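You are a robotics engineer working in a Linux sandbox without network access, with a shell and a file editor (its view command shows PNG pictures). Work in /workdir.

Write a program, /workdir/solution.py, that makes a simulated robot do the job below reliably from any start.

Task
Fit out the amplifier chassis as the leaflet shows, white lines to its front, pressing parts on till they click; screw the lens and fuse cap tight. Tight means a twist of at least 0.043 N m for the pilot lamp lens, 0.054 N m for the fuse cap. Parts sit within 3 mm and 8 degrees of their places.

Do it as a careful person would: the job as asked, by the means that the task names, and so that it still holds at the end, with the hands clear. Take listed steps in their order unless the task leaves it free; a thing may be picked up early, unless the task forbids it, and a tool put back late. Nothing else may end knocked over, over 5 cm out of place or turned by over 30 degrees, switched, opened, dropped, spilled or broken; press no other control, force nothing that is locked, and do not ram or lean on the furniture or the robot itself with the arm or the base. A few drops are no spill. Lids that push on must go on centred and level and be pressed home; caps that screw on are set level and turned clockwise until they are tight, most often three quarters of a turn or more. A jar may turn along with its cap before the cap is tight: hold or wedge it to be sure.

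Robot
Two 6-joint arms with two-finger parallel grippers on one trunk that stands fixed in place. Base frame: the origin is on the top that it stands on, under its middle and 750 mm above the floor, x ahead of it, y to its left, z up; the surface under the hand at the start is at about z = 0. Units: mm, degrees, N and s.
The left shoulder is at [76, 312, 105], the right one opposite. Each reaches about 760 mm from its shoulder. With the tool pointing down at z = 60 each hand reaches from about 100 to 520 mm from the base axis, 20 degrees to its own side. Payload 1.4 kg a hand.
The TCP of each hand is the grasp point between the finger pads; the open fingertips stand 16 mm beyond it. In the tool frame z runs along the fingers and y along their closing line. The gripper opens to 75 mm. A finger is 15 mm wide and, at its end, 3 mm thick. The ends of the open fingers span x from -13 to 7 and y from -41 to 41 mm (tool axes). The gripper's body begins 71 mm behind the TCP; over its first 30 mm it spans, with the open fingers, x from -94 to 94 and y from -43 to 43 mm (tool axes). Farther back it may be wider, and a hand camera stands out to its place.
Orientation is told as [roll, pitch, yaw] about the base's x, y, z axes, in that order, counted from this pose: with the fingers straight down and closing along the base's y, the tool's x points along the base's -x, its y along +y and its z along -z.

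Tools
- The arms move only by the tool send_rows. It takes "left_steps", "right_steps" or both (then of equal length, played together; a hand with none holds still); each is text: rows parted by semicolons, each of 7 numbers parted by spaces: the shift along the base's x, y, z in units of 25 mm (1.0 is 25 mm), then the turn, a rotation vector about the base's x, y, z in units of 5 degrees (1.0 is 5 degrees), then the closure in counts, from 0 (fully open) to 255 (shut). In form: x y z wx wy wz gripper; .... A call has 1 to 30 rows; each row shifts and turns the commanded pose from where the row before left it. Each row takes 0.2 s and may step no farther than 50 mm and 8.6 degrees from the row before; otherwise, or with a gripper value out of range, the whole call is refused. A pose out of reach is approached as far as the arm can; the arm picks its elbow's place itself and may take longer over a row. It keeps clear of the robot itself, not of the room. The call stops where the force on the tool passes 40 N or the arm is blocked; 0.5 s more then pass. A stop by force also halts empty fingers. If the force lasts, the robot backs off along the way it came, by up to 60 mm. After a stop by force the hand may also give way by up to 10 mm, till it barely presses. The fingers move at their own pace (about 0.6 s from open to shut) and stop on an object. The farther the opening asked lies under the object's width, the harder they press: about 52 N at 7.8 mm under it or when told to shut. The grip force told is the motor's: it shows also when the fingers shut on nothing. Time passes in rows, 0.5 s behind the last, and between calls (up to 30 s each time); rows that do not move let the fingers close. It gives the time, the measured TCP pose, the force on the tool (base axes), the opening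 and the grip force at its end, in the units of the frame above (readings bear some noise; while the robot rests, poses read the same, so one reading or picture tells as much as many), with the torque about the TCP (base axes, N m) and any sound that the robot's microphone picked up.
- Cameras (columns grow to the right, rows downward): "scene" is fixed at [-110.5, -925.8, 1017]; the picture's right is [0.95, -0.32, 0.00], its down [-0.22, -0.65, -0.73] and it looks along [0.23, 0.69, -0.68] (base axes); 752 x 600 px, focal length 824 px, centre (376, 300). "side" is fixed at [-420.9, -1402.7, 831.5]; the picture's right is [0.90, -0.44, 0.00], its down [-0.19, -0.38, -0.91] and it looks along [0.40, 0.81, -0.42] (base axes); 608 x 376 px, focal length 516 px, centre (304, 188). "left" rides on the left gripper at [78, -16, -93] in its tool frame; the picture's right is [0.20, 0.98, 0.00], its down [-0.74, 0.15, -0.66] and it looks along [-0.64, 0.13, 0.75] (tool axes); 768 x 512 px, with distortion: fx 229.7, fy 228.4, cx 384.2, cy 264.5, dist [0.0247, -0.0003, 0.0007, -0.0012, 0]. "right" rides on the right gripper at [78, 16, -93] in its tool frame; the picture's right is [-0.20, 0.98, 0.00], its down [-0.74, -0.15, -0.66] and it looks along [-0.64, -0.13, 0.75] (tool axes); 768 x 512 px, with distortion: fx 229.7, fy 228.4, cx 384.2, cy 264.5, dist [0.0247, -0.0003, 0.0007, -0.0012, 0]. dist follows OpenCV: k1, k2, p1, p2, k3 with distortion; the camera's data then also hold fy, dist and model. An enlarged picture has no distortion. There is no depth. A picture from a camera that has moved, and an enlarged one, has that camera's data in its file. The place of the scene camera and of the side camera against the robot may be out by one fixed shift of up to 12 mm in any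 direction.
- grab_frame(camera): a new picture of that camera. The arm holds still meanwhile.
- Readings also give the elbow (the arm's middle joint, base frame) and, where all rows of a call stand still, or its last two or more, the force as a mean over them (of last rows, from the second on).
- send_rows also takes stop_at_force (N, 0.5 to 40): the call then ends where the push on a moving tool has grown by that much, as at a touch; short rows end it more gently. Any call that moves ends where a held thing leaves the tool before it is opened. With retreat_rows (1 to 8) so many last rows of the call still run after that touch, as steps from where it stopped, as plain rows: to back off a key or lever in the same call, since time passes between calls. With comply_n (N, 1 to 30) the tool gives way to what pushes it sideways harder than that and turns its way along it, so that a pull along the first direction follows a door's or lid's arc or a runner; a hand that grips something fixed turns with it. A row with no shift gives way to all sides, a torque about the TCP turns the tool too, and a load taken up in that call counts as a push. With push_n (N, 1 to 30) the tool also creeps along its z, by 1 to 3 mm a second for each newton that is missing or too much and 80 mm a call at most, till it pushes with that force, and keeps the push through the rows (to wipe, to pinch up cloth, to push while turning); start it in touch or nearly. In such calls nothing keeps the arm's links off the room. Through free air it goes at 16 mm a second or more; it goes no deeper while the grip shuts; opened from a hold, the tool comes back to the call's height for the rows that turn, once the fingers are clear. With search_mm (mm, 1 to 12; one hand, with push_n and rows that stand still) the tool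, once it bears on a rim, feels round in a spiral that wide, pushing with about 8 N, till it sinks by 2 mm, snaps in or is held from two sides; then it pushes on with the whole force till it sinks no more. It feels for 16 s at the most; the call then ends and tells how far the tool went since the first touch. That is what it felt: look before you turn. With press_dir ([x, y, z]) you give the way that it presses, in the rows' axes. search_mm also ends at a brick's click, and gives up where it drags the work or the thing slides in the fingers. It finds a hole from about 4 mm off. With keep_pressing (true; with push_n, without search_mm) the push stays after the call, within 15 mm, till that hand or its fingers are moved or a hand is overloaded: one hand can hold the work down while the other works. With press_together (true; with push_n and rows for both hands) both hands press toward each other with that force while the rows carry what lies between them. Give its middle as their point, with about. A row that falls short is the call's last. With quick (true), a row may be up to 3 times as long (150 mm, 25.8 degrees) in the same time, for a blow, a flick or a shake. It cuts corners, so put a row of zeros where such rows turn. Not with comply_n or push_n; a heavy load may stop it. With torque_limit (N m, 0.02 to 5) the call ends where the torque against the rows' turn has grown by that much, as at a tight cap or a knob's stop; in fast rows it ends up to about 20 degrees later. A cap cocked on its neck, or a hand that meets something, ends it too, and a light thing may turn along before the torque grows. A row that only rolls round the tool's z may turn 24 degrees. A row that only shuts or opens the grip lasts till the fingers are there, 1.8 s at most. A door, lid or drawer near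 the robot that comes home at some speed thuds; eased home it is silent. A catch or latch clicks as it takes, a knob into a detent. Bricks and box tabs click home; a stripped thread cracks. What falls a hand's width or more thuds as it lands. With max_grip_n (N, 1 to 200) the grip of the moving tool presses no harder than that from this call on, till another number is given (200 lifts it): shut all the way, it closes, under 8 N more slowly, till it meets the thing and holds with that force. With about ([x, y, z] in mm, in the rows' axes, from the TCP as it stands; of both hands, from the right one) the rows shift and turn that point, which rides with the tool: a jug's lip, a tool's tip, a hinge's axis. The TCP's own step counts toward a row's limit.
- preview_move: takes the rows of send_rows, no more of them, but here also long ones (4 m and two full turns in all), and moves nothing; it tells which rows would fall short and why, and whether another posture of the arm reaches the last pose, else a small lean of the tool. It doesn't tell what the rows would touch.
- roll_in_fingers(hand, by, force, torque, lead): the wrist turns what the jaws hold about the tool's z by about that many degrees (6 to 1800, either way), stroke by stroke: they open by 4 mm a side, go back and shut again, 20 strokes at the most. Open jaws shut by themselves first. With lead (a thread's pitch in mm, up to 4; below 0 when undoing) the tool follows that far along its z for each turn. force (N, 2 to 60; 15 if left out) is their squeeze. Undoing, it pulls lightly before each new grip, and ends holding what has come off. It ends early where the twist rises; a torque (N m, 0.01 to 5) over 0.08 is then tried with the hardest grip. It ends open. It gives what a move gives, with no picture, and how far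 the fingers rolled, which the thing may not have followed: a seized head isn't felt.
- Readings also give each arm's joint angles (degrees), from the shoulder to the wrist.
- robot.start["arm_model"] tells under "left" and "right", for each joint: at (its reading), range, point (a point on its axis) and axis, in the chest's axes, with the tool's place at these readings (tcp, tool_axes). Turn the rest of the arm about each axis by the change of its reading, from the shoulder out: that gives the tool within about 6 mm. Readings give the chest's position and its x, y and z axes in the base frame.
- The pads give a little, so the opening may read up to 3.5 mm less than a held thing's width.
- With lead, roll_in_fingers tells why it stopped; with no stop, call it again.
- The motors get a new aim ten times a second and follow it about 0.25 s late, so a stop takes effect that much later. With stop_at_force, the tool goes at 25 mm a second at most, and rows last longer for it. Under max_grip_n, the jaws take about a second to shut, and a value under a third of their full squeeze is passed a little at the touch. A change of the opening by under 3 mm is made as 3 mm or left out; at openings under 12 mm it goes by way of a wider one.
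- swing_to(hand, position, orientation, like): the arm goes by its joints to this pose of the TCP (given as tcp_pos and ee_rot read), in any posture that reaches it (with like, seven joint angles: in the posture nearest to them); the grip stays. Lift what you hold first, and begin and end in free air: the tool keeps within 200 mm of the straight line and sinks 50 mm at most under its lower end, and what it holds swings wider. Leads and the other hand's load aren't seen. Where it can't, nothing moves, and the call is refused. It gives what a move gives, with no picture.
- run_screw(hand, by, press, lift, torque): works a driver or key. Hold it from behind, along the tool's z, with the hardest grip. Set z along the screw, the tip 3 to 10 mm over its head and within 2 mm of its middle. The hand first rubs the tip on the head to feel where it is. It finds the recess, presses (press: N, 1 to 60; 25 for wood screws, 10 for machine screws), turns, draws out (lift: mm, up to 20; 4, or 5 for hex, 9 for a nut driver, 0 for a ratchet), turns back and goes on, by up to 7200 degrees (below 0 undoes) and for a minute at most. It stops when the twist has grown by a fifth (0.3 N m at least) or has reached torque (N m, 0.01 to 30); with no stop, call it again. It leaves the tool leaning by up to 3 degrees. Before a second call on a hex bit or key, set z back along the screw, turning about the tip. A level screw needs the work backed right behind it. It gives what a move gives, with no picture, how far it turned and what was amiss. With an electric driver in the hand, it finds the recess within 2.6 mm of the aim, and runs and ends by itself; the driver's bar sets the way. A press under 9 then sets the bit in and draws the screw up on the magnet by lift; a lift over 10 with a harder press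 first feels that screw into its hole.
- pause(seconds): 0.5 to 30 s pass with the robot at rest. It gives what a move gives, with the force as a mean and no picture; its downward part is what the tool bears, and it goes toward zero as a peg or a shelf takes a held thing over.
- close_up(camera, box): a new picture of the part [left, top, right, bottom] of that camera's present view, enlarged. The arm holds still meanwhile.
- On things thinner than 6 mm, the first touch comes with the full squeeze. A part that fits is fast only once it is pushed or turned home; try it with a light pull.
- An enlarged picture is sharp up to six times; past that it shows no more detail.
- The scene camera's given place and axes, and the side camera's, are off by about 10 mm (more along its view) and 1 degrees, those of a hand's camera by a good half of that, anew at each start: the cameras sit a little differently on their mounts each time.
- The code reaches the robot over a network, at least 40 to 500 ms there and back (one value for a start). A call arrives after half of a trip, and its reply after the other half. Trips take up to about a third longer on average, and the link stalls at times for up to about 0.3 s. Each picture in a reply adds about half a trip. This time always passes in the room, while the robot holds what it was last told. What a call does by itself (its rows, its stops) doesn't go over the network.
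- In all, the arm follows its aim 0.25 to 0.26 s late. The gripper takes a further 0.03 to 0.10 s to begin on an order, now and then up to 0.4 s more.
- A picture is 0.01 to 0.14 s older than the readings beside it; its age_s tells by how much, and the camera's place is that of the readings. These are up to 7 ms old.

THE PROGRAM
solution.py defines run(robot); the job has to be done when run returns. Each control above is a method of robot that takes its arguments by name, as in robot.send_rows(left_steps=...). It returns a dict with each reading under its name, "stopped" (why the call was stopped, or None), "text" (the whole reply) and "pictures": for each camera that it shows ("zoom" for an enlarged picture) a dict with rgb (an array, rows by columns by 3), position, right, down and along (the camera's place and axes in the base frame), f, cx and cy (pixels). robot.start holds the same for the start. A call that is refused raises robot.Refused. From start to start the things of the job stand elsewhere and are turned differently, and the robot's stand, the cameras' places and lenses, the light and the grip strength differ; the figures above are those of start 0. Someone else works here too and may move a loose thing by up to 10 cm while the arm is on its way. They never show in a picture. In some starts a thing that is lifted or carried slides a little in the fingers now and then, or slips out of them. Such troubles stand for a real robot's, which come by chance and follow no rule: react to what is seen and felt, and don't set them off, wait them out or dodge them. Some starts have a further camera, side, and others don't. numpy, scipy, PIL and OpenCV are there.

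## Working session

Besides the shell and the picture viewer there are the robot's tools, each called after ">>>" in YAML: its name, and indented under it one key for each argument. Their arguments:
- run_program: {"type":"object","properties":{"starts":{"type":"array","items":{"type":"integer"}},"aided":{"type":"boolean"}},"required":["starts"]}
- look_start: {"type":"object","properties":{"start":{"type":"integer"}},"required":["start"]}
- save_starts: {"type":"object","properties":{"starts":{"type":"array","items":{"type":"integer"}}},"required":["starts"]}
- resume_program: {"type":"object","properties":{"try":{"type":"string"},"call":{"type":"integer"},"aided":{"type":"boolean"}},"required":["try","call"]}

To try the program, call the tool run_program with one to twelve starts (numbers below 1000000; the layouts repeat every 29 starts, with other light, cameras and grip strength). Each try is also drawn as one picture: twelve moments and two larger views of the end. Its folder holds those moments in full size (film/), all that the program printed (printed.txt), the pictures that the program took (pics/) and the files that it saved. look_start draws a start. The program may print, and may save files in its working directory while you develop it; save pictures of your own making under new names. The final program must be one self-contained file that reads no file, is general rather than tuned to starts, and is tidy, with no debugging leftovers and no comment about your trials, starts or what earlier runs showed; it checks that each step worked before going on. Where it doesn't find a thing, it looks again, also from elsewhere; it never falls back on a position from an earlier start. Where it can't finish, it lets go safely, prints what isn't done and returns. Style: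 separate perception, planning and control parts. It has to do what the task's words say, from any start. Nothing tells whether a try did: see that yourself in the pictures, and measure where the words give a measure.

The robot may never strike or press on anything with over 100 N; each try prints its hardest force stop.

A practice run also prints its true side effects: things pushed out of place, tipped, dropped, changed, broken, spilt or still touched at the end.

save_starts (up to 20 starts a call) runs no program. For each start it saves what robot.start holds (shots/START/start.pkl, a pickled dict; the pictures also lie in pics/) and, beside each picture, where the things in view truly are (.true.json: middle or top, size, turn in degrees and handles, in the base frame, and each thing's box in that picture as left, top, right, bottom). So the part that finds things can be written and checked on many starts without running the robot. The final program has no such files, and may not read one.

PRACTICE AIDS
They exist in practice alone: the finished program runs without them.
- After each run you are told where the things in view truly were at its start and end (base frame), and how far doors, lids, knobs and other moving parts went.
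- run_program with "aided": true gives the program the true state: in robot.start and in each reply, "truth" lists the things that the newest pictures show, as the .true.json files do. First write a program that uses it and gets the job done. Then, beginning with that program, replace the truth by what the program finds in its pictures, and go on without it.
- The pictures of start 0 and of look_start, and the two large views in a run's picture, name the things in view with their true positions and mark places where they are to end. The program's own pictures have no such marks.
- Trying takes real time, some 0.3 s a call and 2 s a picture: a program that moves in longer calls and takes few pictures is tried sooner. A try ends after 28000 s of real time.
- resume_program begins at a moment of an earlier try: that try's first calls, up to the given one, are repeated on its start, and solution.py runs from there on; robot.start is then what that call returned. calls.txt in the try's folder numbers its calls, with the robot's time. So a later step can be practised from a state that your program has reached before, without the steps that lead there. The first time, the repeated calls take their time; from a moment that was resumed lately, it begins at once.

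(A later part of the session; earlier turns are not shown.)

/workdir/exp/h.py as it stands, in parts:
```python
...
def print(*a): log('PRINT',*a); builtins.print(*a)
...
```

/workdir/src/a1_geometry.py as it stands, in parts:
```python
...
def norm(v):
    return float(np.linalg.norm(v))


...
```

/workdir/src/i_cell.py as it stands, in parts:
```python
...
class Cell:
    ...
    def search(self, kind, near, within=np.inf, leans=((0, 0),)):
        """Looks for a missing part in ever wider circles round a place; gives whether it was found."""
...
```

```bash
cd /workdir; cat dev/rv.py; cat dev/ed.py; cat l.sh b.sh; ls runs | tail -30; ls runs/027_start159 | head -40; cat src/c_register.py | head -150
```

```text
exec(open('/workdir/dev/lib.py').read())
KN={k.name:k for k in KINDS}
def rundir(r,s): return f'/workdir/runs/{r:03d}_start{s}'
@functools.lru_cache(maxsize=2)
def load(r,s):
    f=open(rundir(r,s)+'/views.pkl','rb'); V={}
    while True:
        try: d=pickle.load(f)
        except (EOFError,pickle.UnpicklingError): break
        if d['tag']=='result': V[d['n']]['result']=Part(KN[d['kind']],d['T'])
        else: d['start']=s; V[d['n']]=d
    return V
def parts_of(d):
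    P=[]
    for n,T,l,f in d['parts']:
        p=Part(KN[n],T); p.line_seen,p.fitted=l,f; P.append(p)
    return P
def scan_from(d,without='same'):
    v=thaw(d); P=parts_of(d); w=d['without'] if without=='same' else without
    fy=300*(1 if d['arm']=='left' else -1)-CY[d['start']%29]
    room=Room(floors()+fixtures()+furniture()+[block((-251,-147,fy-118,fy+118),35),post(vec(-199,fy,130),58)]+[so for i,p in enumerate(P) if i!=w and not (callable(w) and w(p)) for so in p.solids()])
    return Scan(v,room,norm(v.eye-d['target']))
def truths(d): return [dict(t,p=vec(*t['centre'])-(259.3,CY[d['start']%29],0)) for t in d['truth'] if 'centre' in t]
def label(im,s,c=(0,255,255)): cv2.putText(im,str(s),(2,12),0,0.42,c); return im
def sheet(ims,cols,path):
    h,w=ims[0].shape[:2]; ims=[cv2.resize(i,(w,h)) for i in ims]; ims+= [np.zeros_like(ims[0])]*(-len(ims)%cols)
    cv2.imwrite(path,np.vstack([np.hstack(ims[i:i+cols]) for i in range(0,len(ims),cols)]))
R27=[147,148,149,152,153,155,156,157,159,163,164,165]
def sub(path, old, new, count=1):
    s=open(path).read(); assert s.count(old)>=1, (path, old)
    if count==1: assert s.count(old)==1, ('many',path,old)
    open(path,'w').write(s.replace(old,new))
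def between(path, a, b, new):
    s=open(path).read(); i=s.index(a); j=s.index(b,i) if b else len(s)
    open(path,'w').write(s[:i]+new+s[j:])
A1,A2,A3,B,C,D,E,F,G,H,I,J=['/workdir/src/'+n+'.py' for n in 'a1_geometry a2_bench a3_parts b_view c_register d_scan e_find f_paths g_moves h_arm i_cell j_job'.split()]
HH='/workdir/exp/h.py'
#!/bin/sh
# ./l.sh RUN START [from] [to] [width]
grep -v "joints allow a turn" runs/$1_start$2/log.txt | grep -v "^ *[0-9]* *[0-9]*      [a-z]* .* sc[0-9]*$" | cut -c1-${5:-170} | sed -n "${3:-1},${4:-9999}p"
#!/bin/sh
# ./b.sh NAME: src + logging harness + exp/NAME.py ; ./b.sh alone: the deliverable
if [ -z "$1" ]; then cat src/*.py > solution.py; else cat src/*.py exp/h.py exp/$1.py > solution.py; fi; python -c "import ast;ast.parse(open('solution.py').read())"
023_start17
023_start46
023_start75
024_start120
024_start123
024_start141
024_start29
024_start36
024_start41
024_start65
024_start70
024_start76
024_start87
024_start94
024_start99
025_start0
025_start1
026_start0
027_start147
027_start148
027_start149
027_start152
027_start153
027_start155
027_start156
027_start157
027_start159
027_start163
027_start164
027_start165
calls.txt
ck_104.pkl
ck_127.pkl
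ck_179.pkl
ck_248.pkl
ck_384.pkl
ck_480.pkl
ck_555.pkl
ck_649.pkl
ck_708.pkl
ck_771.pkl
ck_82.pkl
film
film.png
log.txt
pics
printed.txt
solution.py
views.pkl


# ======================================================================================
# Perception: where a camera stands, from the edges of the chassis, the racks and the mat
# ======================================================================================

BRIGHTER = unit(vec(1, 1, 1))


class Edges:
    """Points on edges, each with its tangent and the change of colour across it."""

    def __init__(self, points, tangents, colours):
        self.points, self.tangents = points, unit(tangents)
        self.colours = np.broadcast_to(unit(colours), points.shape)

    def __len__(self):
        return len(self.points)

    def __getitem__(self, chosen):
        return Edges(self.points[chosen], self.tangents[chosen], self.colours[chosen])

    @staticmethod
    def joined(parts):
        return Edges(*[np.concatenate([getattr(e, name) for e in parts]) for name in ("points", "tangents", "colours")])

    @staticmethod
    def circle(centre, radius, outward, count=20):
        a = np.linspace(0, 2 * math.pi, count, endpoint=False)
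        u = np.column_stack([np.cos(a), np.sin(a), 0 * a])
        return Edges(centre + radius * u, np.cross(EZ, u), outward)

    @staticmethod
    def line(corners, rightward, spacing):
        parts = []
        for a, b in zip(corners[:-1], corners[1:]):
            count = max(1, round(norm(b - a) / spacing))
            points = a + np.outer((np.arange(count) + 0.5) / count, b - a)
            parts.append(Edges(points, np.tile(b - a, (count, 1)), rightward))
        return Edges.joined(parts)

    @staticmethod
    def rectangle(outline, z, outward, spacing):
        x0, x1, y0, y1 = outline
        corners = [vec(x, y, z) for x, y in ((x0, y0), (x1, y0), (x1, y1), (x0, y1), (x0, y0))]
        return Edges.line(corners, outward, spacing)

    def in_picture(self, view, T=None):
        """The edges' pixels and their normals there."""
        pixels = view.project(self.points, T)
        t = unit(view.project(self.points + 0.1 * self.tangents, T) - pixels)
        return pixels, np.column_stack([-t[:, 1], t[:, 0]])


def bench_edges():
    wood = vec(1, 0.7, 0.3)
    parts = [Edges.rectangle(STRIP, CHASSIS_TOP + 0.4, vec(-0.6, 1, 1), 7),
             Edges.rectangle(MAT, MAT_TOP, vec(1, 0.3, -0.8), 9),
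             Edges.rectangle(BIG_RACK, BIG_RACK_TOP + 0.3, -wood, 8),
             Edges.rectangle(SMALL_RACK, SMALL_RACK_TOP + 0.3, -wood, 7),
             Edges.circle(FUSE_HOLDER + 0.3 * EZ, 3.6, BRIGHTER, 10),
             Edges.circle(FUSE_HOLDER + 0.3 * EZ, 6.7, vec(1, 0.1, 0.1), 12)]
    ends = Edges.rectangle(CHASSIS, CHASSIS_TOP + 0.4, -BRIGHTER, 8)
    parts.append(ends[np.abs(ends.tangents[:, 0]) > 0.5])
    for p in OCTAL_SOCKETS:
        parts += [Edges.circle(p + 0.3 * EZ, 10.2, vec(1, 0.6, 0.5)), Edges.circle(p + 0.3 * EZ, 16.3, vec(0, 1, 1))]
    for p in NOVAL_SOCKETS:
        parts += [Edges.circle(p + 0.3 * EZ, 6.5, BRIGHTER, 16), Edges.circle(p + 0.3 * EZ, 10.6, -BRIGHTER, 16)]
    parts += [Edges.circle(p + 0.3 * EZ, 11.0, BRIGHTER, 16) for p in BIG_HOLES]
    parts += [Edges.circle(p + 0.3 * EZ, 7.3, BRIGHTER, 14) for p in SMALL_HOLES]
    return Edges.joined(parts)


def nudged(T, change):
    """T shifted by the first three numbers and turned about its own axes by the last three."""
    return pose(T[:3, :3] @ rot(change[3:]), T[:3, 3] + change[:3])


def nudge_between(A, B):
    return np.concatenate([B[:3, 3] - A[:3, 3], cv2.Rodrigues(A[:3, :3].T @ B[:3, :3])[0].ravel() * 180 / math.pi])


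def project_nudged(view, points, changes):
    """The pixels of the points for many small changes of the camera's pose."""
    R = view.T[:3, :3] @ Rotation.from_rotvec(changes[:, 3:], degrees=True).as_matrix()
    return view.pixels_of((points - view.eye - changes[:, None, :3]) @ R)


def best_guess(score, spread, first=2000, rounds=6, draws=400):
    """The vector near zero that scores best, by drawing ever closer round the best so far.

    spread is a square root of the covariance to begin with."""
    random = np.random.default_rng(0)
    guesses = random.normal(size=(first, len(spread))) @ spread.T
    guesses[0], kept = 0, draws // 20
    for step in range(rounds + 1):
        scores = np.concatenate([score(guesses[i:i + 210]) for i in range(0, len(guesses), 210)])
        best = guesses[np.argsort(-scores)[:kept]]
        noise = random.normal(size=(draws, len(spread))) @ spread.T * 0.55 ** (step + 1)
        guesses = np.concatenate([best, best[random.integers(0, kept, draws)] + noise])
    return best[0], float(scores.max())


def slopes(view, blur):
    """The picture's relative change per pixel along its rows and its columns, as six channels."""
    smooth = view.blurred(blur) + 12.0
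    return [cv2.Sobel(smooth, -1, dx, 1 - dx) / (8 * smooth) for dx in (1, 0)]


def edge_strength(view, gradient, pixels, normals, colours):
    across = view.sample(pixels, gradient[0]) * normals[:, :1] + view.sample(pixels, gradient[1]) * normals[:, 1:]
    return np.sum(across * colours, -1) * view.inside(pixels)


def nearest_edges(view, pixels, normals, colours, reach):
    """How far along each normal the edge truly lies, and how strong it is."""
    steps = np.arange(-reach - 1.5, reach + 1.51, 0.5)
    profile = view.sample(pixels[:, None] + steps[:, None] * normals[:, None], view.blurred())
    profile = np.einsum("nkc,nc->nk", profile, colours / (profile.mean(1) + 12.0))
    slope, steps = profile[:, 2:] - profile[:, :-2], steps[1:-1]
    k = np.argmax((slope * np.exp(-0.5 * (steps / reach) ** 2))[:, 1:-1], 1) + 1
    before, peak, after = (slope[np.arange(len(k)), k + d] for d in (-1, 0, 1))
    between = np.clip(0.5 * (before - after) / np.minimum(before - 2 * peak + after, -1e-6), -1, 1)
    return steps[k] + 0.5 * between, peak * (peak >= before) * (peak >= after)


def edges_in_sight(view, edges, room):
    rise = unit(view.eye - edges.points)[:, 2]
    edges = edges[view.shows(edges.points, 4) & (rise > 0.45)]
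    return edges[~room.hides(view.eye, edges.points)] if len(edges) else edges


def search_colours(view, spread):
    """Moves the camera to where the red strip and the blue mat fit the picture best."""
    grid = np.stack(np.meshgrid(np.arange(10.0, view.width, 13), np.arange(4.0, 200, 7)), -1).reshape(-1, 2)
    r, g, b = np.log(view.sample(grid, view.blurred()) + 8.0).T
    red, blue = np.clip((r - g - 0.35) * 4, -1, 1), np.clip((b - r - 0.22) * 5, -1, 1)
    rays = view.rays(grid) @ view.T[:3, :3]

    def score(changes):
        d = rays @ (view.T[:3, :3] @ Rotation.from_rotvec(changes[:, 3:], degrees=True).as_matrix()).transpose(0, 2, 1)
        eye = view.eye + changes[:, None, :3]

        def hits(outline, z):
            p = eye + d * ((z - eye[..., 2:]) / np.minimum(d[..., 2:], -0.05))
            return (p[..., 0] > outline[0]) & (p[..., 0] < outline[1]) & (p[..., 1] > outline[2]) & (p[..., 1] < outline[3])

        mat = hits(MAT, MAT_TOP) & ~hits(CHASSIS, CHASSIS_TOP) & ~hits(CHASSIS, MAT_TOP)
        mat &= ~hits(BIG_RACK, BIG_RACK_TOP) & ~hits(SMALL_RACK, SMALL_RACK_TOP)
        return (2 * hits(STRIP, CHASSIS_TOP) @ red + mat @ blue) / len(grid)
```

```bash
cd /workdir; ./l.sh 027 159 60 200 200 | head -120
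```

```text
 159   248   press 28 foot[45.3 19.7 65.5] t1.7 F[3.1 -0.9 26.1] Mz0.02 gap27.0 g57 aim[-30.6 19.7 -38.1] 
 160   249   press 35 foot[44.4 20.7 63.9] t1.9 F[2. -0.8 33.1] Mz-0.02 gap27.0 g57 aim[-40.1 25.7 -48.7] 
 161   251    > stopped in row 2 (left hand): the force on the tool passed its limit at 40 N (the readings are from after the stop); the commanded pose is now the measured one
 162   252   press 41 foot[53.3 13.9 71.3] t1.1 F[0. 0.2 4.3] Mz0.06 gap27.0 g57 aim[-0.1 -0.2 -0.1] 
 165   256    get_clear left [-4.6 2.7 21.2]
 168   257   inhand #25 cam0.3  by [1.3 -0.5 1. ] like 0.58 rectifier [ 51.8 15.2 125.5] t0.8 l-176 | err [ 2.1 -0.8 0.5] t2 dl2
 171   261     glide 1 foot[50.3 16.4 72.7] t0.3 F[0.1 -0.2 4.3] Mz-0.03 gap27.0 g57 aim[0.9 -0.6 -6.7]
 172   267     glide 26 foot[53. 15.4 65.5] t0.4 F[1.5 -0.5 0.4] Mz0.00 gap27.0 g56 aim[-1.8 0.4 0.2]
 172   267   slip_past True
 173   268   press 12 foot[52. 17.1 61.3] t0.5 F[1.4 -1. 8.2] Mz0.02 gap27.0 g57 aim[-15.9 9.6 -15.4] 
 174   270    > heard: snap
 174   270   press 20 foot[49.9 17.4 59. ] t0.8 F[-0.7 -0.8 17.3] Mz0.02 gap27.0 g57 aim[-25.2 16.3 -28.9] CLICK
 176   272   release foot[53. 17.1 61.2] t0.5 F[-3.1 -2. -3.5] Mz0.04 gap27.0 g58 aim[-1.4 -0.2 -0.1] moved [0.5 0.9 1.3]
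 179   274   onseat #26 cam0.6 True like 0.52 rectifier [ 51. 16. 104.5] t0.0 l178 | err [0.3 0. 0.5] t0 dl0
 179   274 SEAT capacitor socket capacitor cpu 46 mem 322 real 959
 179   274  TAKE left park c41.0 [-1.2 405.4 27.3] t94 lean90 h30 gap32 tool4>0 to [-121. 520. 16.2] t90
 182   283   again #27 cam0.3 True moved 17.5 like 1.07 capacitor [ 14.8 412.1 24.7] t90.0 l-157 | err [ 1.1 0.1 -0.3] t90
 182   283   taken False 
 182   283  TAKE left park c41.5 [14.8 412.1 24.7] t90 lean90 h30 gap32 tool2>0 to [-121. 520. 16.2] t90
 185   286   again #28 cam0.7 True moved 0.4 like 1.16 capacitor [ 14.6 411.8 24.5] t90.0 l-157 | err [ 0.9 -0.2 -0.5] t90
 188   290     close_in True 2 [-0.6 1.5 1.9] tcp[14.4 408. 29.1] F[-0.2 0.1 0.6] Mz0.01 gap44.0 g0 aim[1.1 0.3 1.9]
 189   292   grip moved [0.2 -0.4 -0.1] foot[27.7 380.4 24.5] t90.0 F[0.6 -0.6 0.4] Mz0.00 gap30.8 g57 aim[1.1 0.6 2. ]
 190   294   taken True foot[29.7 379.8 44.4] t90.5 F[0.8 0.5 -1.1] Mz-0.03 gap30.8 g57 aim[1.9 -0.5 5.9]
 193   297   inhand #29 cam0.4  by [-1.1 -0.5 -0.5] like 0.82 capacitor [-153.7 518.8 33.1] t89.5 l-89 | err [-0.4 -0.2 -0.9] t90
 194   299     glide 1 foot[-122.8 519. 18. ] t89.5 F[-0.4 -1. 0.1] Mz-0.01 gap30.8 g57 aim[0.8 1.2 -2.1]
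 195   300     glide 1 foot[-122.2 518.8 14. ] t89.5 F[-0.8 -0.7 0.8] Mz-0.08 gap30.8 g58 aim[1.3 1.2 -2.1]
 196   301     glide 1 foot[-122.9 519. 14.1] t89.5 F[-0.9 1.2 3.4] Mz-0.02 gap30.8 g57 aim[1.7 1.1 -6.2]
 197   302     glide 1 foot[-121.5 518.5 14.6] t89.5 F[0.6 -1.3 -0.3] Mz-0.02 gap30.8 g57 aim[0.9 1.4 -0.7]
 197   302   touch_down None
 199   304   release foot[-121.5 518.5 14.6] t89.5 F[0.6 -1.3 -0.3] Mz-0.02 gap30.8 g57 aim[0.9 1.4 -0.7] moved [-0.3 0. 0.1]
 200   306  TAKE left park c20.5 [-155.5 518.5 14.9] t89 lean50 h46 gap32 tool39>50 to [-95. 430. 9.] t0
 204   314   again #30 unplaced cam0.0 True moved 2.8 like 0.92 capacitor [-152.7 518. 15.2] t90.0 l-89 | err [ 2.6 -1. -0.8] t90
 207   318     close_in True 2 [-1.2 0.6 -2.5] tcp[-165.2 518.4 25.7] F[-0.5 -0.9 0.7] Mz-0.02 gap44.8 g0 aim[0.7 -0.6 -2.7]
 208   319   grip moved [0.4 0.3 -0.5] foot[-118.7 518.3 15.2] t90.0 F[-0.2 -0.6 -0.8] Mz-0.01 gap30.5 g57 aim[0.3 -0.9 -2.2]
 209   321   taken True foot[-114. 518.5 37.5] t90.0 F[-0.1 -0.1 -1.2] Mz0.02 gap30.5 g57 aim[0.3 0.6 3.3]
 212   327   inhand #31 cam0.2  by [0.9 -0.2 -0.3] like 0.97 capacitor [-94.2 430.6 58.3] t1.3 l-177 | err [ 1.1 0.6 -1.7] t2 dl1
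 213   329     glide 1 foot[-95.4 431.1 10.3] t0.2 F[0.5 -0.3 -0.1] Mz0.00 gap30.5 g57 aim[-0.5 -1. -1.4]
 214   330     glide 1 foot[-94.9 430.2 7.6] t0.1 F[-0.7 -0.1 1.8] Mz0.03 gap30.5 g57 aim[-0.1 -0.1 -2.6]
 215   331     glide 1 foot[-93. 432. 7.6] t1.3 F[-0.7 0. 1.3] Mz0.01 gap30.5 g57 aim[-1. -1.5 -6.4]
 216   332     glide 1 foot[-92.5 429.5 8.1] t1.4 F[0.1 -0.2 -0.9] Mz0.02 gap30.5 g56 aim[-1.4 0.4 -0.8]
 216   332   touch_down None
 218   334   release foot[-92.5 429.5 8.1] t1.4 F[0.1 -0.2 -0.9] Mz0.02 gap30.5 g56 aim[-1.4 0.4 -0.8] moved [-0.9 -0.1 1. ]
 219   336  TAKE left SEAT c3.7 [-93.3 429.6 42.1] t1 lean0 h56 gap32 tool1>0 to [-5. -4. 61.] t0
 223   346   again #32 cam0.0 True moved 1.1 like 1.06 capacitor [-93. 428.5 41.9] t0.0 l-178 | err [ 1.3 -0.5 -1.1] t0 dl-1
 227   351   grip moved [-0.3 0.7 -0.4] foot[-93. 428.5 7.9] t0.0 F[-0.3 0.5 0.7] Mz0.02 gap30.8 g57 aim[-0.1 -0.6 0.1]
 228   353   taken True foot[-92.7 427.2 28. ] t0.6 F[0.6 -0.3 -1.7] Mz0.00 gap30.8 g57 aim[-0.1 1.1 5. ]
 230   363    travel off 6.9/1.1 10s [-39.7 2. 98.8 77.2 0.3 0.9] [-39.9 2.1 99.8 75.5 1.2 1. ]
 232   363   inhand #33 cam0.5  by [-0.2 -0.5 -0.5] like 1.00 capacitor [ -4.9 1.1 119.1] t0.5 l-178 | err [ 1.4 -0.9 -0.9] t0 dl1
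 236   367     settle 2.4/0.2 > 1.3/0.1 in 3
 237   368     glide 1 foot[-4.7 -3.5 71.3] t0.8 F[1.5 -0.3 5.1] Mz0.01 gap30.8 g57 aim[0.4 -0.9 -5.3]
 238   374     glide 26 foot[-5.2 -6. 68.7] t0.6 F[0.1 -0.2 1.8] Mz-0.03 gap30.8 g57 aim[0.5 1.5 -4.4]
 238   374   slip_past True
 239   375   press 12 foot[-5.1 -5.9 67.2] t0.6 F[-1.3 0.3 10.3] Mz0.00 gap30.8 g58 aim[2. 1.1 -14.7] 
 240   376   press 20 foot[-5.5 -5.8 64.5] t0.5 F[0.5 1.7 17.3] Mz0.06 gap30.8 g57 aim[2.6 1.2 -24.3] 
 241   378   press 28 foot[-4.9 -5.4 61.6] t0.6 F[0.8 1.9 24.5] Mz-0.05 gap30.8 g57 aim[1.8 1.8 -34.8] 
 242   379   press 35 foot[-7. -4.4 57.9] t0.6 F[-0.4 2.2 31.1] Mz0.11 gap30.8 g57 aim[2.4 1.8 -43.4] 
 243   380    > heard: snap
 243   380   press 41 foot[-6.9 -4.4 52.5] t0.6 F[0.8 1.3 36.8] Mz0.12 gap30.8 g57 aim[1.3 3.1 -49.6] CLICK
 245   383   release foot[-5.6 -5.4 59.9] t0.8 F[1. 3.7 -1.6] Mz0.16 gap30.8 g57 aim[0.6 0.6 1.1] moved [3.8 1.1 6.7]
 248   385   onseat #34 cam0.3 True like 0.88 capacitor [-5. -4. 95.] t0.0 l-180 | err [0.3 0. 0. ] t0 dl1
 248   385 SEAT preamp socket 1 preamp tube cpu 55 mem 322 real 1197
 248   385  TAKE left park c19.4 [-49.5 407.9 19.1] t90 lean50 h41 gap20 tool40>50 to [-50. 400. 9.] t0
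 251   393   again #35 unplaced cam0.0 True moved 1.9 like 0.57 preamp tu [-49.9 406.1 18.7] t90.0 | err [ 0.4 -0.9 -0.3] t90
 255   398   grip moved [0.9 0.3 0.5] foot[-31.6 427.2 18.7] t90.0 F[0.3 0.7 0.8] Mz0.00 gap19.2 g57 aim[-0.1 0.7 0. ]
 256   400   taken True foot[-25.6 424.3 40.5] t89.5 F[-0.4 0.2 0.5] Mz-0.01 gap19.2 g57 aim[-0.6 2.5 3.3]
 259   406   inhand #36 cam0.2  by [0.2 -0.3 -0.4] like 0.57 preamp tu [-49.6 400.8 52.2] t0.4 | err [ 0.7 -0.2 0.2] t0
 260   408     glide 1 foot[-49.9 399.8 9.6] t0.2 F[0.2 -0.1 0.4] Mz0.02 gap19.2 g57 aim[-0.3 0.2 -0.7]
 261   408     glide 1 foot[-49.2 400.4 9.4] t0.4 F[-0.9 -0.2 2.3] Mz-0.02 gap19.2 g57 aim[-0.6 -0.5 -4.3]
 262   409     glide 1 foot[-48.8 400. 9.6] t0.6 F[-0.2 0.6 0. ] Mz-0.01 gap19.2 g57 aim[-0.8 -0.2 -0.5]
 262   409   touch_down None
 264   411   release foot[-48.8 400. 9.6] t0.6 F[-0.2 0.6 0. ] Mz-0.01 gap19.2 g57 aim[-0.8 -0.2 -0.5] moved [-0.4 0.1 0.1]
 265   413  TAKE left SEAT c2.6 [-49. 400.2 37.6] t1 lean0 h37 gap20 tool1>0 to [-3. 165. 60.] t0
 269   423   again #37 cam0.2 True moved 1.5 like 0.85 preamp tu [-49.4 401.4 36.8] t0.0 | err [ 0.9 0.4 -0.2] t0
 272   427     close_in True 2 [1. 1.6 -1. ] tcp[-49.7 403.9 46.8] F[-0.9 0.5 1.4] Mz0.01 gap32.4 g0 aim[-0.9 -1.6 -1. ]
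 273   428   grip moved [0. -0.8 -0.6] foot[-49.4 401.4 8.8] t0.0 F[-0.6 -0.5 0.1] Mz0.01 gap19.4 g58 aim[-0.8 -0.9 -0.4]
 274   429   taken True foot[-48.4 402.6 30.5] t0.6 F[0.7 -0.8 -0.5] Mz-0.02 gap19.4 g57 aim[-0.5 -0.9 3.2]
 277   434   inhand #38 cam0.4 SLID by [4.6 4.6 -11.4] like 0.49 preamp tu [ 0.9 171.6 93.8] t2.7 | err [ 4.2 7.6 -11.2] t1
 282   439     glide 1 foot[-2.3 167. 61.6] t0.2 F[0.5 0.2 0. ] Mz-0.01 gap19.2 g57 aim[-0.7 -1.7 -1.4]
 282   439   slip_past True
 283   440   press 12 foot[-7.3 169.1 55.7] t1.5 F[-0.1 -0.4 5.8] Mz0.01 gap19.2 g57 aim[-4.8 -1.3 -7.1] 
 284   442   press 20 foot[-7.6 169.2 54.7] t1.4 F[0.3 1.3 18.3] Mz0.06 gap19.2 g57 aim[-10.6 0.1 -20.2] 
 285   443   press 28 foot[-9.9 168.7 51.8] t1.9 F[1.5 0.9 25.4] Mz-0.02 gap19.2 g57 aim[-15.3 2. -26.1] 
 286   444   press 35 foot[-10.3 169.5 50.7] t2.0 F[1.3 0.3 35.5] Mz0.02 gap19.2 g57 aim[-21.3 2.5 -34.4] 
 287   445    > stopped in row 2 (left hand): the force on the tool passed its limit at 42 N (the readings are from after the stop); the commanded pose is now the measured one
 288   446   press 41 foot[-10.2 165.2 55.6] t1.3 F[1. -1.1 5.5] Mz-0.01 gap19.2 g57 aim[-0.1 -0.1 -0. ] 
 290   448     glide 1 foot[-5.2 167.1 57.8] t1.1 F[-0.4 0.4 0.9] Mz-0.02 gap19.2 g57 aim[1.5 -1.6 6.1]
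 291   449     glide 1 foot[-2.3 167.7 56.3] t0.8 F[-1. 1.6 6.2] Mz0.00 gap19.2 g57 aim[-0.8 -1.9 -0.4]
 291   449   is_stuck True
 292   450   release foot[-2.3 167.7 56.3] t0.8 F[-1. 1.6 6.2] Mz0.00 gap19.2 g57 aim[-0.8 -1.9 -0.4] moved [0.5 0.6 -2.2]
 296   454   grip moved [0.3 -0. 0.2] foot[-2.3 167.7 56.3] t0.8 F[0.6 -0.3 0. ] Mz-0.01 gap0.0 g42 aim[-0.2 0.1 -0.5]
 297   455   press 12 foot[-11.6 167.1 44.9] t2.5 F[-0.4 0. -0.1] Mz-0.03 gap0.0 g41 aim[-0.9 1.6 -2.4] 
 298   456   press 20 foot[-21.1 170.3 27.1] t4.7 F[1.2 -0.2 3.3] Mz0.01 gap0.0 g41 aim[-0.7 0.4 -3.9] 
 299   458   press 28 foot[-22.2 169.8 24. ] t4.3 F[1.3 1.6 24. ] Mz-0.02 gap0.0 g42 aim[-8.7 1.2 -25.8] 
 300   460   press 35 foot[-23.2 170.2 22. ] t4.1 F[2.2 0.2 35.2] Mz-0.04 gap0.0 g41 aim[-15.1 1.7 -32.8] 
 301   461    > stopped in row 2 (left hand): the force on the tool passed its limit at 45 N (the readings are from after the stop); the commanded pose is now the measured one
 302   462   press 41 foot[-26.4 168.2 27. ] t4.3 F[-0.2 -0.8 5.5] Mz0.03 gap0.0 g0 aim[-0.2 -0. -0. ] 
 304   464     glide 1 foot[1. 168.7 53.2] t1.2 F[-1.1 -0.4 0.5] Mz0.00 gap0.0 g0 aim[-2.2 -1.4 6.9]
 305   465     glide 1 foot[2.2 169.7 47.7] t1.3 F[0.4 0.1 1.4] Mz0.03 gap0.0 g0 aim[-3.2 -2.1 4.5]
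 305   465   is_stuck True
 306   466   release foot[2.2 169.7 47.7] t1.3 F[0.4 0.1 1.4] Mz0.03 gap0.0 g0 aim[-3.2 -2.1 4.5] moved [-0.2 -1.5 -0.7]
 309   468   onseat #39 cam0.2 False like -0.19 preamp tu [ -3. 165. 88.] t0.0
 310   470    get_clear left [-0.9 -1.6 25.6]
 313   472   onseat #40 cam0.3 False like -0.12 preamp tu [ -3. 165. 88.] t0.0
 316   476   onseat #41 cam0.4 False like -0.17 preamp tu [ -3. 165. 88.] t0.0
 319   482   onseat #42 cam0.4 False like -0.11 preamp tu [ -3. 165. 88.] t0.0
 319   482  SEARCH preamp tube [-3. 165. 88.]
 322   485  searched True ['preamp tu [ -9.9 218.7 21.5] t90.0 | err [ 0.4 -0.3 2.5] t90']
 322   485  TAKE left park c38.5 [-58.4 320.9 19.3] t90 lean90 h27 gap20 tool0>0 to [-52. 355. 19.2] t90
 325   491   again #44 cam0.3 True moved 0.8 like 0.70 preamp tu [-58. 321.1 18.6] t90.0 | err [ 1.3 1.1 -0.4] t90
 329   496   grip moved [-0.9 -0.8 -0.7] foot[-58.3 349.1 18.6] t90.0 F[0.4 0.5 0. ] Mz0.00 gap19.2 g57 aim[0.4 1. 0.2]
 330   497   taken True foot[-53.9 347.9 41. ] t90.0 F[0.6 0.6 -0.4] Mz-0.02 gap19.2 g57 aim[0.3 1.1 3.1]
 333   501   inhand #45 cam0.5  by [1.3 -0.7 -0.2] like 0.72 preamp tu [-78.7 356. 36.1] t89.6 | err [ 2.6 0. -0.9] t90
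 334   504     glide 1 foot[-50.9 355.2 19.7] t90.1 F[0.2 -1.2 -0.3] Mz0.00 gap19.2 g57 aim[-1.2 -0.4 -0.5]
 335   504     glide 1 foot[-49.8 355.4 17.8] t90.1 F[0.2 1. 2.4] Mz0.05 gap19.2 g57 aim[-2. -0.7 -2.6]
 336   505     glide 1 foot[-50.8 355.7 18.1] t90.1 F[1.7 1. 1.8] Mz0.02 gap19.2 g57 aim[-1.4 -0.7 -0.6]
 336   505   touch_down None
 338   507   release foot[-50.8 355.7 18.1] t90.1 F[1.7 1. 1.8] Mz0.02 gap19.2 g57 aim[-1.4 -0.7 -0.6] moved [0. -0.3 -1.4]
 339   509  TAKE left park c25.3 [-22.6 274.5 19.5] t90 lean66 h58 gap20 tool24>66 to [-20. 415. 9.] t0
 342   515   again #46 cam0.5 True moved 0.4 like 0.76 preamp tu [-22.8 274.7 19.2] t90.0 | err [ 0.5 -0.3 0.2] t90
 346   519   grip moved [0.6 -0.4 -0.5] foot[-14.2 248. 19.2] t90.0 F[0.4 -0.2 0.4] Mz-0.04 gap19.2 g57 aim[-0.9 -0.1 0.3]
```

```bash
cd /workdir; ./l.sh 027 159 1 60 200; ls runs/027_start159/film
```

```text
  34    39    travel off 16.3/4.7 2s [4.7 -3.3 109.1 56.6 -15.9 90.8] [3.2 -3.7 108.7 57.5 -12.8 92.7]
  37    40    travel off 7.0/1.6 2s [1.3 -10.8 113.1 59. -13.8 90.9] [1.2 -10.8 113.5 60.1 -13.3 90.8]
  40    43    travel off 18.9/5.9 3s [35.3 -24. 122.4 59.3 0.9 82.9] [35.8 -21. 119.4 59.1 -3.2 79.4]
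  43    68    travel off 1.9/0.1 25s [49.5 -28. 107.9 80.2 -0.1 -0.6] [50. -28. 108. 80. 0. 0.]
  43    68 SURVEY left [0.1 0.2 1.1 2.3 -0.6 2.4] missing {'fuse': 1} cpu 26 mem 322 real 178
  79   119 SURVEY right [0. 0.4 0.1 4.4 -0.6 0.9] missing {'fuse': 1} cpu 38 mem 322 real 276
  79   119  SEARCH fuse [-42.4 247.4 21. ]
  82   121  searched True ['fuse [ 32.3 285.5 12. ] t90.0']
  82   121 SEAT first power socket power tube cpu 39 mem 322 real 282
  82   121  TAKE left SEAT c3.4 [71.9 251.1 51.4] t0 lean0 h58 gap28 tool0>0 to [51. 140. 61.] t0
  85   125   again #17 cam0.5 True moved 0.5 like 0.71 power tub [ 72.1 250.8 51. ] t0.0 l150 | err [ 0.4 -0.2 0. ] t0 dl-0
  88   129     close_in True 2 [-1.3 -1.3 1.3] tcp[70.9 250.2 69.2] F[-1.4 0. 0.6] Mz-0.01 gap44.0 g0 aim[1.1 1.3 1.3]
  89   130   grip moved [-0.4 1.5 -0.1] foot[72.1 250.8 12.5] t0.0 F[0.7 0. 0.4] Mz0.00 gap27.3 g57 aim[1.4 -0. 1.4]
  90   132   taken True foot[68.5 250.1 33.4] t0.5 F[-1.2 0. -1.6] Mz-0.01 gap27.3 g57 aim[1.8 0.3 4.1]
  93   135   inhand #18 cam0.3  by [-0.6 0.9 -0.3] like 0.66 power tub [ 52. 143. 118.8] t0.7 l-180 | err [ 0.3 -0. 0.8] t1 dl0
  97   139     glide 1 foot[51.2 140. 66.5] t0.1 F[-0.2 0.6 -1. ] Mz-0.02 gap27.3 g57 aim[-0.3 0.1 -0.5]
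  97   139   slip_past True
  98   140   press 12 foot[50.6 138.6 61.2] t0.6 F[-1.2 0.8 5.6] Mz-0.03 gap27.3 g57 aim[-2.1 -3.3 -11.3] 
  99   142    > heard: snap
  99   142   press 20 foot[51. 139.4 58.8] t0.1 F[0.1 0. 17.6] Mz-0.02 gap27.3 g57 aim[-4.6 -6.5 -25.2] CLICK
 101   144   release foot[50.9 140.9 61.1] t0.4 F[0. 0.2 -1.1] Mz-0.01 gap27.3 g57 aim[0.1 -0.5 -0.1] moved [0. -0.1 0.1]
 104   146   onseat #19 cam0.1 True like 0.60 power tub [ 51. 140. 99.5] t0.0 l-180 | err [0.3 0. 0.5] t0 dl0
 104   146 SEAT second power socket power tube cpu 40 mem 322 real 345
 104   146  TAKE left SEAT c3.4 [72. 367.1 51.1] t0 lean0 h58 gap28 tool0>0 to [51. 78. 61.] t0
 107   151   again #20 cam0.4 True moved 0.7 like 0.67 power tub [ 72.3 367. 50.5] t0.0 l-155 | err [ 0.6 -0. -0.5] t0 dl0
 111   156   grip moved [0.5 -0.2 -1.4] foot[72.3 367. 12. ] t0.0 F[0. -0.2 0.4] Mz-0.02 gap27.5 g58 aim[0.4 0.1 1.3]
 112   158   taken True foot[71.7 365.5 32.2] t1.0 F[0.3 0.3 -0.6] Mz-0.05 gap27.5 g57 aim[0.1 0.4 4.8]
 113   162    travel off 19.6/4.1 4s [-19.1 2.9 97.8 77.7 -2.9 24. ] [-20.5 3.4 98.3 75.7 0.9 24. ]
 115   162   inhand #21 cam1.3  by [-0.1 0.1 0.2] like 0.65 power tub [ 50.2 100. 125.8] t4.2 l180 | err [ 0.5 -1. -0.2] t4 dl-1
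 119   167     settle 8.1/0.8 > 1.9/0.2 in 3
 120   168     glide 1 foot[52. 74.2 64.7] t0.6 F[-1.8 8.1 5.8] Mz0.13 gap27.3 g57 aim[-0.7 3.3 1.3]
 120   168   slip_past True
 121   169   press 12 foot[51.4 74. 60.1] t0.5 F[-1.9 8.6 11.4] Mz-0.05 gap27.3 g56 aim[-2.1 1.6 -12.4] 
 122   171    > heard: snap
 122   171   press 20 foot[51.2 74.6 57.4] t0.3 F[-1.3 5.9 23. ] Mz0.00 gap27.3 g57 aim[-3.8 0.4 -25.4] CLICK
 124   173   release foot[51.7 75.3 60.2] t0.0 F[-1.7 3.5 3.8] Mz-0.02 gap27.3 g57 aim[-0.7 2.9 0.8] moved [13.7 -11.2 -6.2]
 127   175   onseat #22 cam0.4 True like 0.55 power tub [51. 78. 99.5] t0.0 l-179 | err [0.3 0. 0.5] t0 dl0
 127   175 SEAT rectifier socket rectifier cpu 42 mem 322 real 489
 127   175  TAKE left SEAT c4.4 [71.5 425.6 56.4] t0 lean12 h61 gap28 tool12>12 to [51. 16. 61.] t0
 130   182   again #23 cam0.3 True moved 1.8 like 0.74 rectifier [ 73.1 425.1 55.7] t0.0 l-164 | err [ 1.4 0.1 -0.3] t0 dl1
 133   186     close_in True 2 [1.6 0.2 0.9] tcp[68.7 426.5 71.6] F[-1.2 -0.9 0.1] Mz0.00 gap44.3 g0 aim[1.2 -0.5 1.2]
 134   187   grip moved [0.1 0.1 -0.7] foot[73.1 425.1 12.2] t0.0 F[0. 0.4 0. ] Mz0.03 gap27.3 g57 aim[1.2 -0.6 1.9]
 135   188   taken True foot[71.2 425.7 30.9] t0.5 F[-1.1 -0.9 -0.5] Mz-0.02 gap27.3 g57 aim[1.2 -0.4 6.2]
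 138   196   inhand #24 cam0.3  by [1.1 0.2 0.3] like 0.54 rectifier [ 54.8 19.1 126.6] t0.9 l178 | err [ 0.1 -0.9 0.6] t1 dl0
 143   201     glide 1 foot[49.9 16. 72.2] t0.2 F[0.5 1.5 8.7] Mz0.00 gap27.0 g57 aim[0.7 -0.3 -6.2]
 144   207     glide 26 foot[49.2 15.5 72. ] t0.2 F[1.3 3.2 9. ] Mz-0.03 gap27.0 g57 aim[1.5 0.4 -6.8]
 145   213     glide 26 foot[48.2 13.2 71.9] t0.6 F[0.7 0.1 10.8] Mz0.00 gap27.0 g57 aim[2.6 2.3 -6.7]
 146   219     glide 26 foot[48.5 10.5 72. ] t1.2 F[-0.8 0.5 9.1] Mz0.00 gap27.0 g56 aim[2.4 4.3 -6.8]
 147   225     glide 26 foot[49.1 8.2 72.2] t1.4 F[-0.1 0.3 10.3] Mz0.02 gap27.0 g57 aim[1.9 6.4 -6.9]
 148   231     glide 26 foot[49.6 7.3 72.3] t1.6 F[0.2 -0.2 9.3] Mz0.02 gap27.0 g56 aim[1.6 7.1 -7. ]
 149   237     glide 26 foot[49.6 7.3 72.3] t1.9 F[0.3 0. 8.4] Mz0.04 gap27.0 g57 aim[1.7 7.2 -7. ]
 149   237   slip_past False
 150   239     glide 1 foot[45.2 9.2 73.3] t1.8 F[-0.3 0.8 -1. ] Mz-0.01 gap27.0 g57 aim[4.2 5.7 6.9]
 151   239     glide 1 foot[45.7 8. 72.7] t1.6 F[1.4 0.5 4.4] Mz-0.04 gap27.0 g57 aim[4.1 6.4 -0.4]
 151   239   is_stuck True
 152   240   release foot[45.7 8. 72.7] t1.6 F[1.4 0.5 4.4] Mz-0.04 gap27.0 g57 aim[4.1 6.4 -0.4] moved [-0.1 1.8 -3.4]
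 156   244   grip moved [0.3 0.8 0.1] foot[45.7 8. 72.7] t1.6 F[0.6 -0.1 -0.4] Mz-0.01 gap27.3 g58 aim[-0.6 -0.7 -0.6]
 157   246   press 12 foot[48.6 17.3 70.8] t0.8 F[0.5 -0.4 10.3] Mz0.01 gap27.3 g57 aim[-12.7 7.7 -18.4] 
 158   247   press 20 foot[47.8 18.5 69.8] t0.6 F[1.8 -1. 17.6] Mz-0.01 gap27.0 g57 aim[-21.5 13.6 -30.8] 
 159   248   press 28 foot[45.3 19.7 65.5] t1.7 F[3.1 -0.9 26.1] Mz0.02 gap27.0 g57 aim[-30.6 19.7 -38.1] 
00_0s.png
01_35s.png
02_91s.png
03_162s.png
04_231s.png
05_319s.png
06_451s.png
07_620s.png
08_814s.png
09_1009s.png
10_1179s.png
11_1365s.png
```

```bash
cd /workdir; for s in 147 148 149 152 153 155 156 157 159 163 164 165; do echo == $s; grep -h "inhand" runs/027_start$s/log.txt | python3 -c "
import sys,re,numpy as np
for l in sys.stdin:
    m=re.search(r'by \[(.*?)\]',l); e=re.search(r'err \[(.*?)\]',l)
    by=np.array(m.group(1).split(),float)
    if not e: print('NOERR',l.strip()[:170]); continue
    er=np.array(e.group(1).split(),float)
    if 'SLID' in l or np.linalg.norm(by-er)>4 or np.linalg.norm(er)>4: print(l.strip()[:170])
"; done
```

```text
== 147
457   811   inhand #67 unplaced cam0.0  by [0.3 0.5 0. ] like 0.38 shield [-19.2 -80. 106.1] t0.5 | err [-0.9 -2. -3.9] t1
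== 148
509   764   inhand #70 cam0.1 SLID by [-0.4 -1.6 -5.5] like 1.25 shield [ -2.3 164. 152.1] t1.1 | err [-0. 1. 0.1] t1
== 149
189   259   inhand #30 cam0.3 SLID by [-2.5 -0.3 -4.7] like 0.77 rectifier [-96.8 431.1 65.9] t1.1 l-151? | err [-0.5 0.1 -0.1] t1 dl-4
252   358   inhand #38 cam0.1  by [-2.3 1.9 -0.1] like 0.66 preamp tu [-80.4 312.2 35.7] t90.6 | err [ 2.9 0.2 -1.3] t90
287   409   inhand #42 cam0.4 SLID by [-2.1 -2. 3.5] like 0.42 preamp tu [ -5.5 165.5 107.3] t8.6 | err [-0.2 -4.5 3.3] t1
303   453   inhand #43 cam0.7  by [-0.1 0.3 0.3] like 0.39 preamp tu [ -2.3 166.6 102.7] t0.6 | err [-1. -4.4 3.7] t8
420   637   inhand #55 unplaced cam0.0  by [-0.1 -0.3 -2.7] like 0.34 preamp tu [-79.1 340.7 51.4] t0.9 | err [ 2.2 -3.3 0.4] t1
505   780   inhand #65 cam0.3  by [-2.8 0.3 -1.6] like 0.95 shield [-67.4 326.9 51.1] t0.4 | err [ 0.9 -0.1 0.1] t1
523   809   inhand #67 cam0.2 SLID by [-4.4 0.1 2.2] like 0.54 shield [ -7.4 113.4 157.9] t1.6 | err [-1.1 -1.6 1.9] t1
== 152
== 153
== 155
212   392   inhand #32 cam0.3 SLID by [-0.5 2.1 -11.3] like 1.03 rectifier [-81.1 372.3 29.8] t85.3 l36? | err [-2.8 2.3 -4.2] t87
406   760   inhand #61 unplaced cam0.0 SLID by [-3.7 5.2 -4.1] like 0.41 preamp tu [ -23.4 -104.7 98.7] t1.2 | err [-2.1 1.3 -1.3] t0
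609  1153   inhand #85 unplaced cam0.0  by [1.5 0.2 -0.2] like 0.37 shield [-17.9 -80. 106.5] t0.7 | err [ 3.4 -0. -2.5] t0
== 156
226   366   inhand #34 unplaced cam0.0 SLID by [13.8 3.2 -1.8] like 0.47 preamp tu [-80.5 418.2 50.8] t7.4 | err [12.8 5.2 -2.2] t0
229   369   inhand #35 unplaced cam0.0  by [-0.5 -0. -0.2] like 0.46 preamp tu [-87.8 415.7 54.8] t7.7 | err [13.5 5.7 -2.2] t1
232   377   inhand #36 cam0.7 SLID by [0.2 -0.6 13.3] like 0.82 preamp tu [-80.9 356.2 48. ] t88.5 | err [ 1.4 0.2 -1. ] t83
371   583   inhand #54 unplaced cam0.0 SLID by [10.1 2.1 -2.2] like 0.48 preamp tu [-68.9 372.1 50.4] t6.0 | err [ 9.4 4.1 -2.6] t1
374   585   inhand #55 unplaced cam0.0  by [0.4 -0.4 -0.4] like 0.47 preamp tu [-68.9 370.5 58.1] t5.8 | err [ 9.4 4.5 -2.9] t1
377   593   inhand #56 cam0.1 SLID by [-0.2 2.4 12.2] like 0.77 preamp tu [-79.3 373.9 46.9] t88.3 | err [1. 0.9 1.9] t85
521   822   inhand #75 unplaced cam0.0  by [1.1 -1.3 -3.5] like 0.92 shield [ -93.9 -247. 52.5] t1.6 | err [2.4 1. 0.5] t18
542   857   inhand #78 cam0.3 SLID by [7.2 1.3 -2.1] like 0.48 shield [ 6.8 60.6 154.7] t3.0 | err [ 6.1 3.6 -3.3] t2
== 157
== 159
277   434   inhand #38 cam0.4 SLID by [4.6 4.6 -11.4] like 0.49 preamp tu [ 0.9 171.6 93.8] t2.7 | err [ 4.2 7.6 -11.2] t1
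350   528   inhand #47 unplaced cam0.0 SLID by [0.9 0.7 -2.3] like 0.46 preamp tu [-18.3 415.6 50.2] t9.6 | err [ 1. 0.6 -0.8] t3
527   778   inhand #69 unplaced cam0.0 SLID by [3.6 -0.7 -0.3] like 0.48 preamp tu [-45.8 384.9 53.5] t2.2 | err [ 4.5 -0.1 -0.5] t1
678  1030   inhand #87 unplaced cam0.0 SLID by [0.6 -0.5 -1.6] like 0.55 shield [ -32.5 -260.8 55.9] t7.9 | err [-1.2 0.2 0.9] t1
740  1130   inhand #94 unplaced cam0.0 SLID by [1.3 -2.1 0.1] like 0.55 shield [ -91.1 -246.9 57.1] t12.3 | err [ 0.2 -1.9 1.1] t1
== 163
113   178   inhand #20 cam0.4  by [-1.9 -1.7 -1.5] like 0.94 power tub [-96.6 431.3 62.2] t0.6 l42? | err [1.7 0.3 1.2] t1 dl-7
199   317   inhand #31 unplaced cam0.0  by [-0.7 0.5 1.5] like 0.64 preamp tu [-109.9 370.5 55.6] t0.3 | err [ 4.4 0.5 -0.4] t1
236   370   inhand #36 cam0.3  by [-1.3 0.9 0.2] like 0.26 preamp tu [ 71.5 178.5 102.8] t1.6 | err [ 2.8 -0.5 -0.2] t1
311   504   inhand #45 cam0.4  by [0.2 0.2 -0.1] like 0.15 preamp tu [ -2.8 62.1 104.4] t2.3 | err [ 2.5 3.1 -0.6] t0
== 164
201   333   inhand #31 unplaced cam0.0 SLID by [-6.9 7.9 0.2] like 0.88 rectifier [-86.2 394.5 69.1] t2.4 l-167? | err [ 0.1 -0.5 0.1] t3 dl-19
241   402   inhand #36 cam0.3 SLID by [6. -0.5 -5.9] like 0.97 capacitor [-58.4 433. 55.8] t8.8 l-115? | err [ 6.9 -2. -3.2] t2 dl15
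489   833   inhand #66 unplaced cam0.0 SLID by [-2.2 0.7 -1.7] like 0.88 shield [-82.3 356.1 55.6] t8.2 | err [-1. -0.9 0.6] t0
580  1005   inhand #77 unplaced cam0.0 SLID by [-4.5 0.3 -0.9] like 0.78 shield [-84.2 311.8 55.3] t14.1 | err [-3.9 -0.2 1.3] t0
NOERR 984  1823   inhand #114 cam0.6  by [-0.1 0.2 -0.3] like 0.75 red knob [ -32.3 -275.5 32.7] t0.6 l110
NOERR 1003  1856   inhand #116 cam0.6  by [0.4 0.3 -0.4] like 0.45 red knob [-59. -28.9 92.4] t0.6 l178
== 165
166   254   inhand #30 cam0.3  by [-3.2 1.6 -2.5] like 0.63 power tub [ 49. 81.8 117.7] t0.3 l-180 | err [ 0.3 -0.2 1.7] t0 dl-1
205   315   inhand #35 unplaced cam0.0  by [-1.9 1.6 -2.3] like 0.68 rectifier [-97.4 433.1 67.9] t1.8 l-34? | err [ 0.9 -0.9 0.9] t1 dl-133
284   444   inhand #47 cam0.1 SLID by [-2.3 -2. 6.2] like 0.61 preamp tu [ -2.9 165.8 112. ] t9.4 | err [-0.6 -4.2 5. ] t0
396   626   inhand #59 cam0.3  by [-0.4 3.4 0.5] like 0.19 preamp tu [ -3.2 65.7 104.2] t0.7 | err [ 1.1 -0.3 0.2] t0
```

```bash
cd /workdir; python3 -c "
import cv2,numpy as np
ims=[cv2.imread('runs/027_start159/film/'+n) for n in ['00_0s.png','02_91s.png','03_162s.png','04_231s.png']]
print([i.shape for i in ims])
cv2.imwrite('v/a.png',np.vstack([np.hstack(ims[:2]),np.hstack(ims[2:])]))"; grep -h "travel off" runs/027_start*/log.txt | awk '{split($5,a,"/"); if(a[1]>9) print}' | cut -c1-170 | head -70
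```

```text
[(400, 640, 3), (400, 640, 3), (400, 640, 3), (400, 640, 3)]
  35    36    travel off 16.3/4.5 1s [8.9 7. 97.7 75.2 -7. 93.5] [10.1 7.8 96.4 74.8 -10.1 91.6]
  38    38    travel off 10.3/2.6 2s [11.2 7.6 95.1 78. -8.6 94. ] [11.7 7. 94.5 77.4 -10. 93.4]
  34    39    travel off 16.3/4.7 2s [4.7 -3.3 109.1 56.6 -15.9 90.8] [3.2 -3.7 108.7 57.5 -12.8 92.7]
  40    43    travel off 18.9/5.9 3s [35.3 -24. 122.4 59.3 0.9 82.9] [35.8 -21. 119.4 59.1 -3.2 79.4]
 113   162    travel off 19.6/4.1 4s [-19.1 2.9 97.8 77.7 -2.9 24. ] [-20.5 3.4 98.3 75.7 0.9 24. ]
 557   829    travel off 10.0/2.1 3s [20.8 11.9 97.7 68.2 1.8 20.1] [20.8 12.3 97.8 65.9 0.7 20.1]
 564   840    travel off 13.9/2.3 4s [20.9 11.6 98. 68. -0.5 34. ] [19.2 11.4 99. 65.6 0.7 33.6]
 571   852    travel off 18.9/8.0 5s [20.1 14. 93.5 70.3 -5.1 -20.6] [26.4 12.4 97.7 65.8 0.7 -19.3]
 581   872    travel off 15.8/7.5 4s [18. 11.2 99.4 65.3 -6.5 35.1] [19. 11. 99.2 65.5 0.8 33.7]
  38    45    travel off 15.4/3.3 2s [12.4 -2.2 105.7 59.8 -9.1 87.7] [13.3 -2.7 104.6 59.3 -10.9 87.1]
  41    49    travel off 10.1/3.0 3s [47. -7.9 107.5 58.7 1.8 76.6] [47.7 -6.4 106.2 58.4 -0.2 74.9]
```

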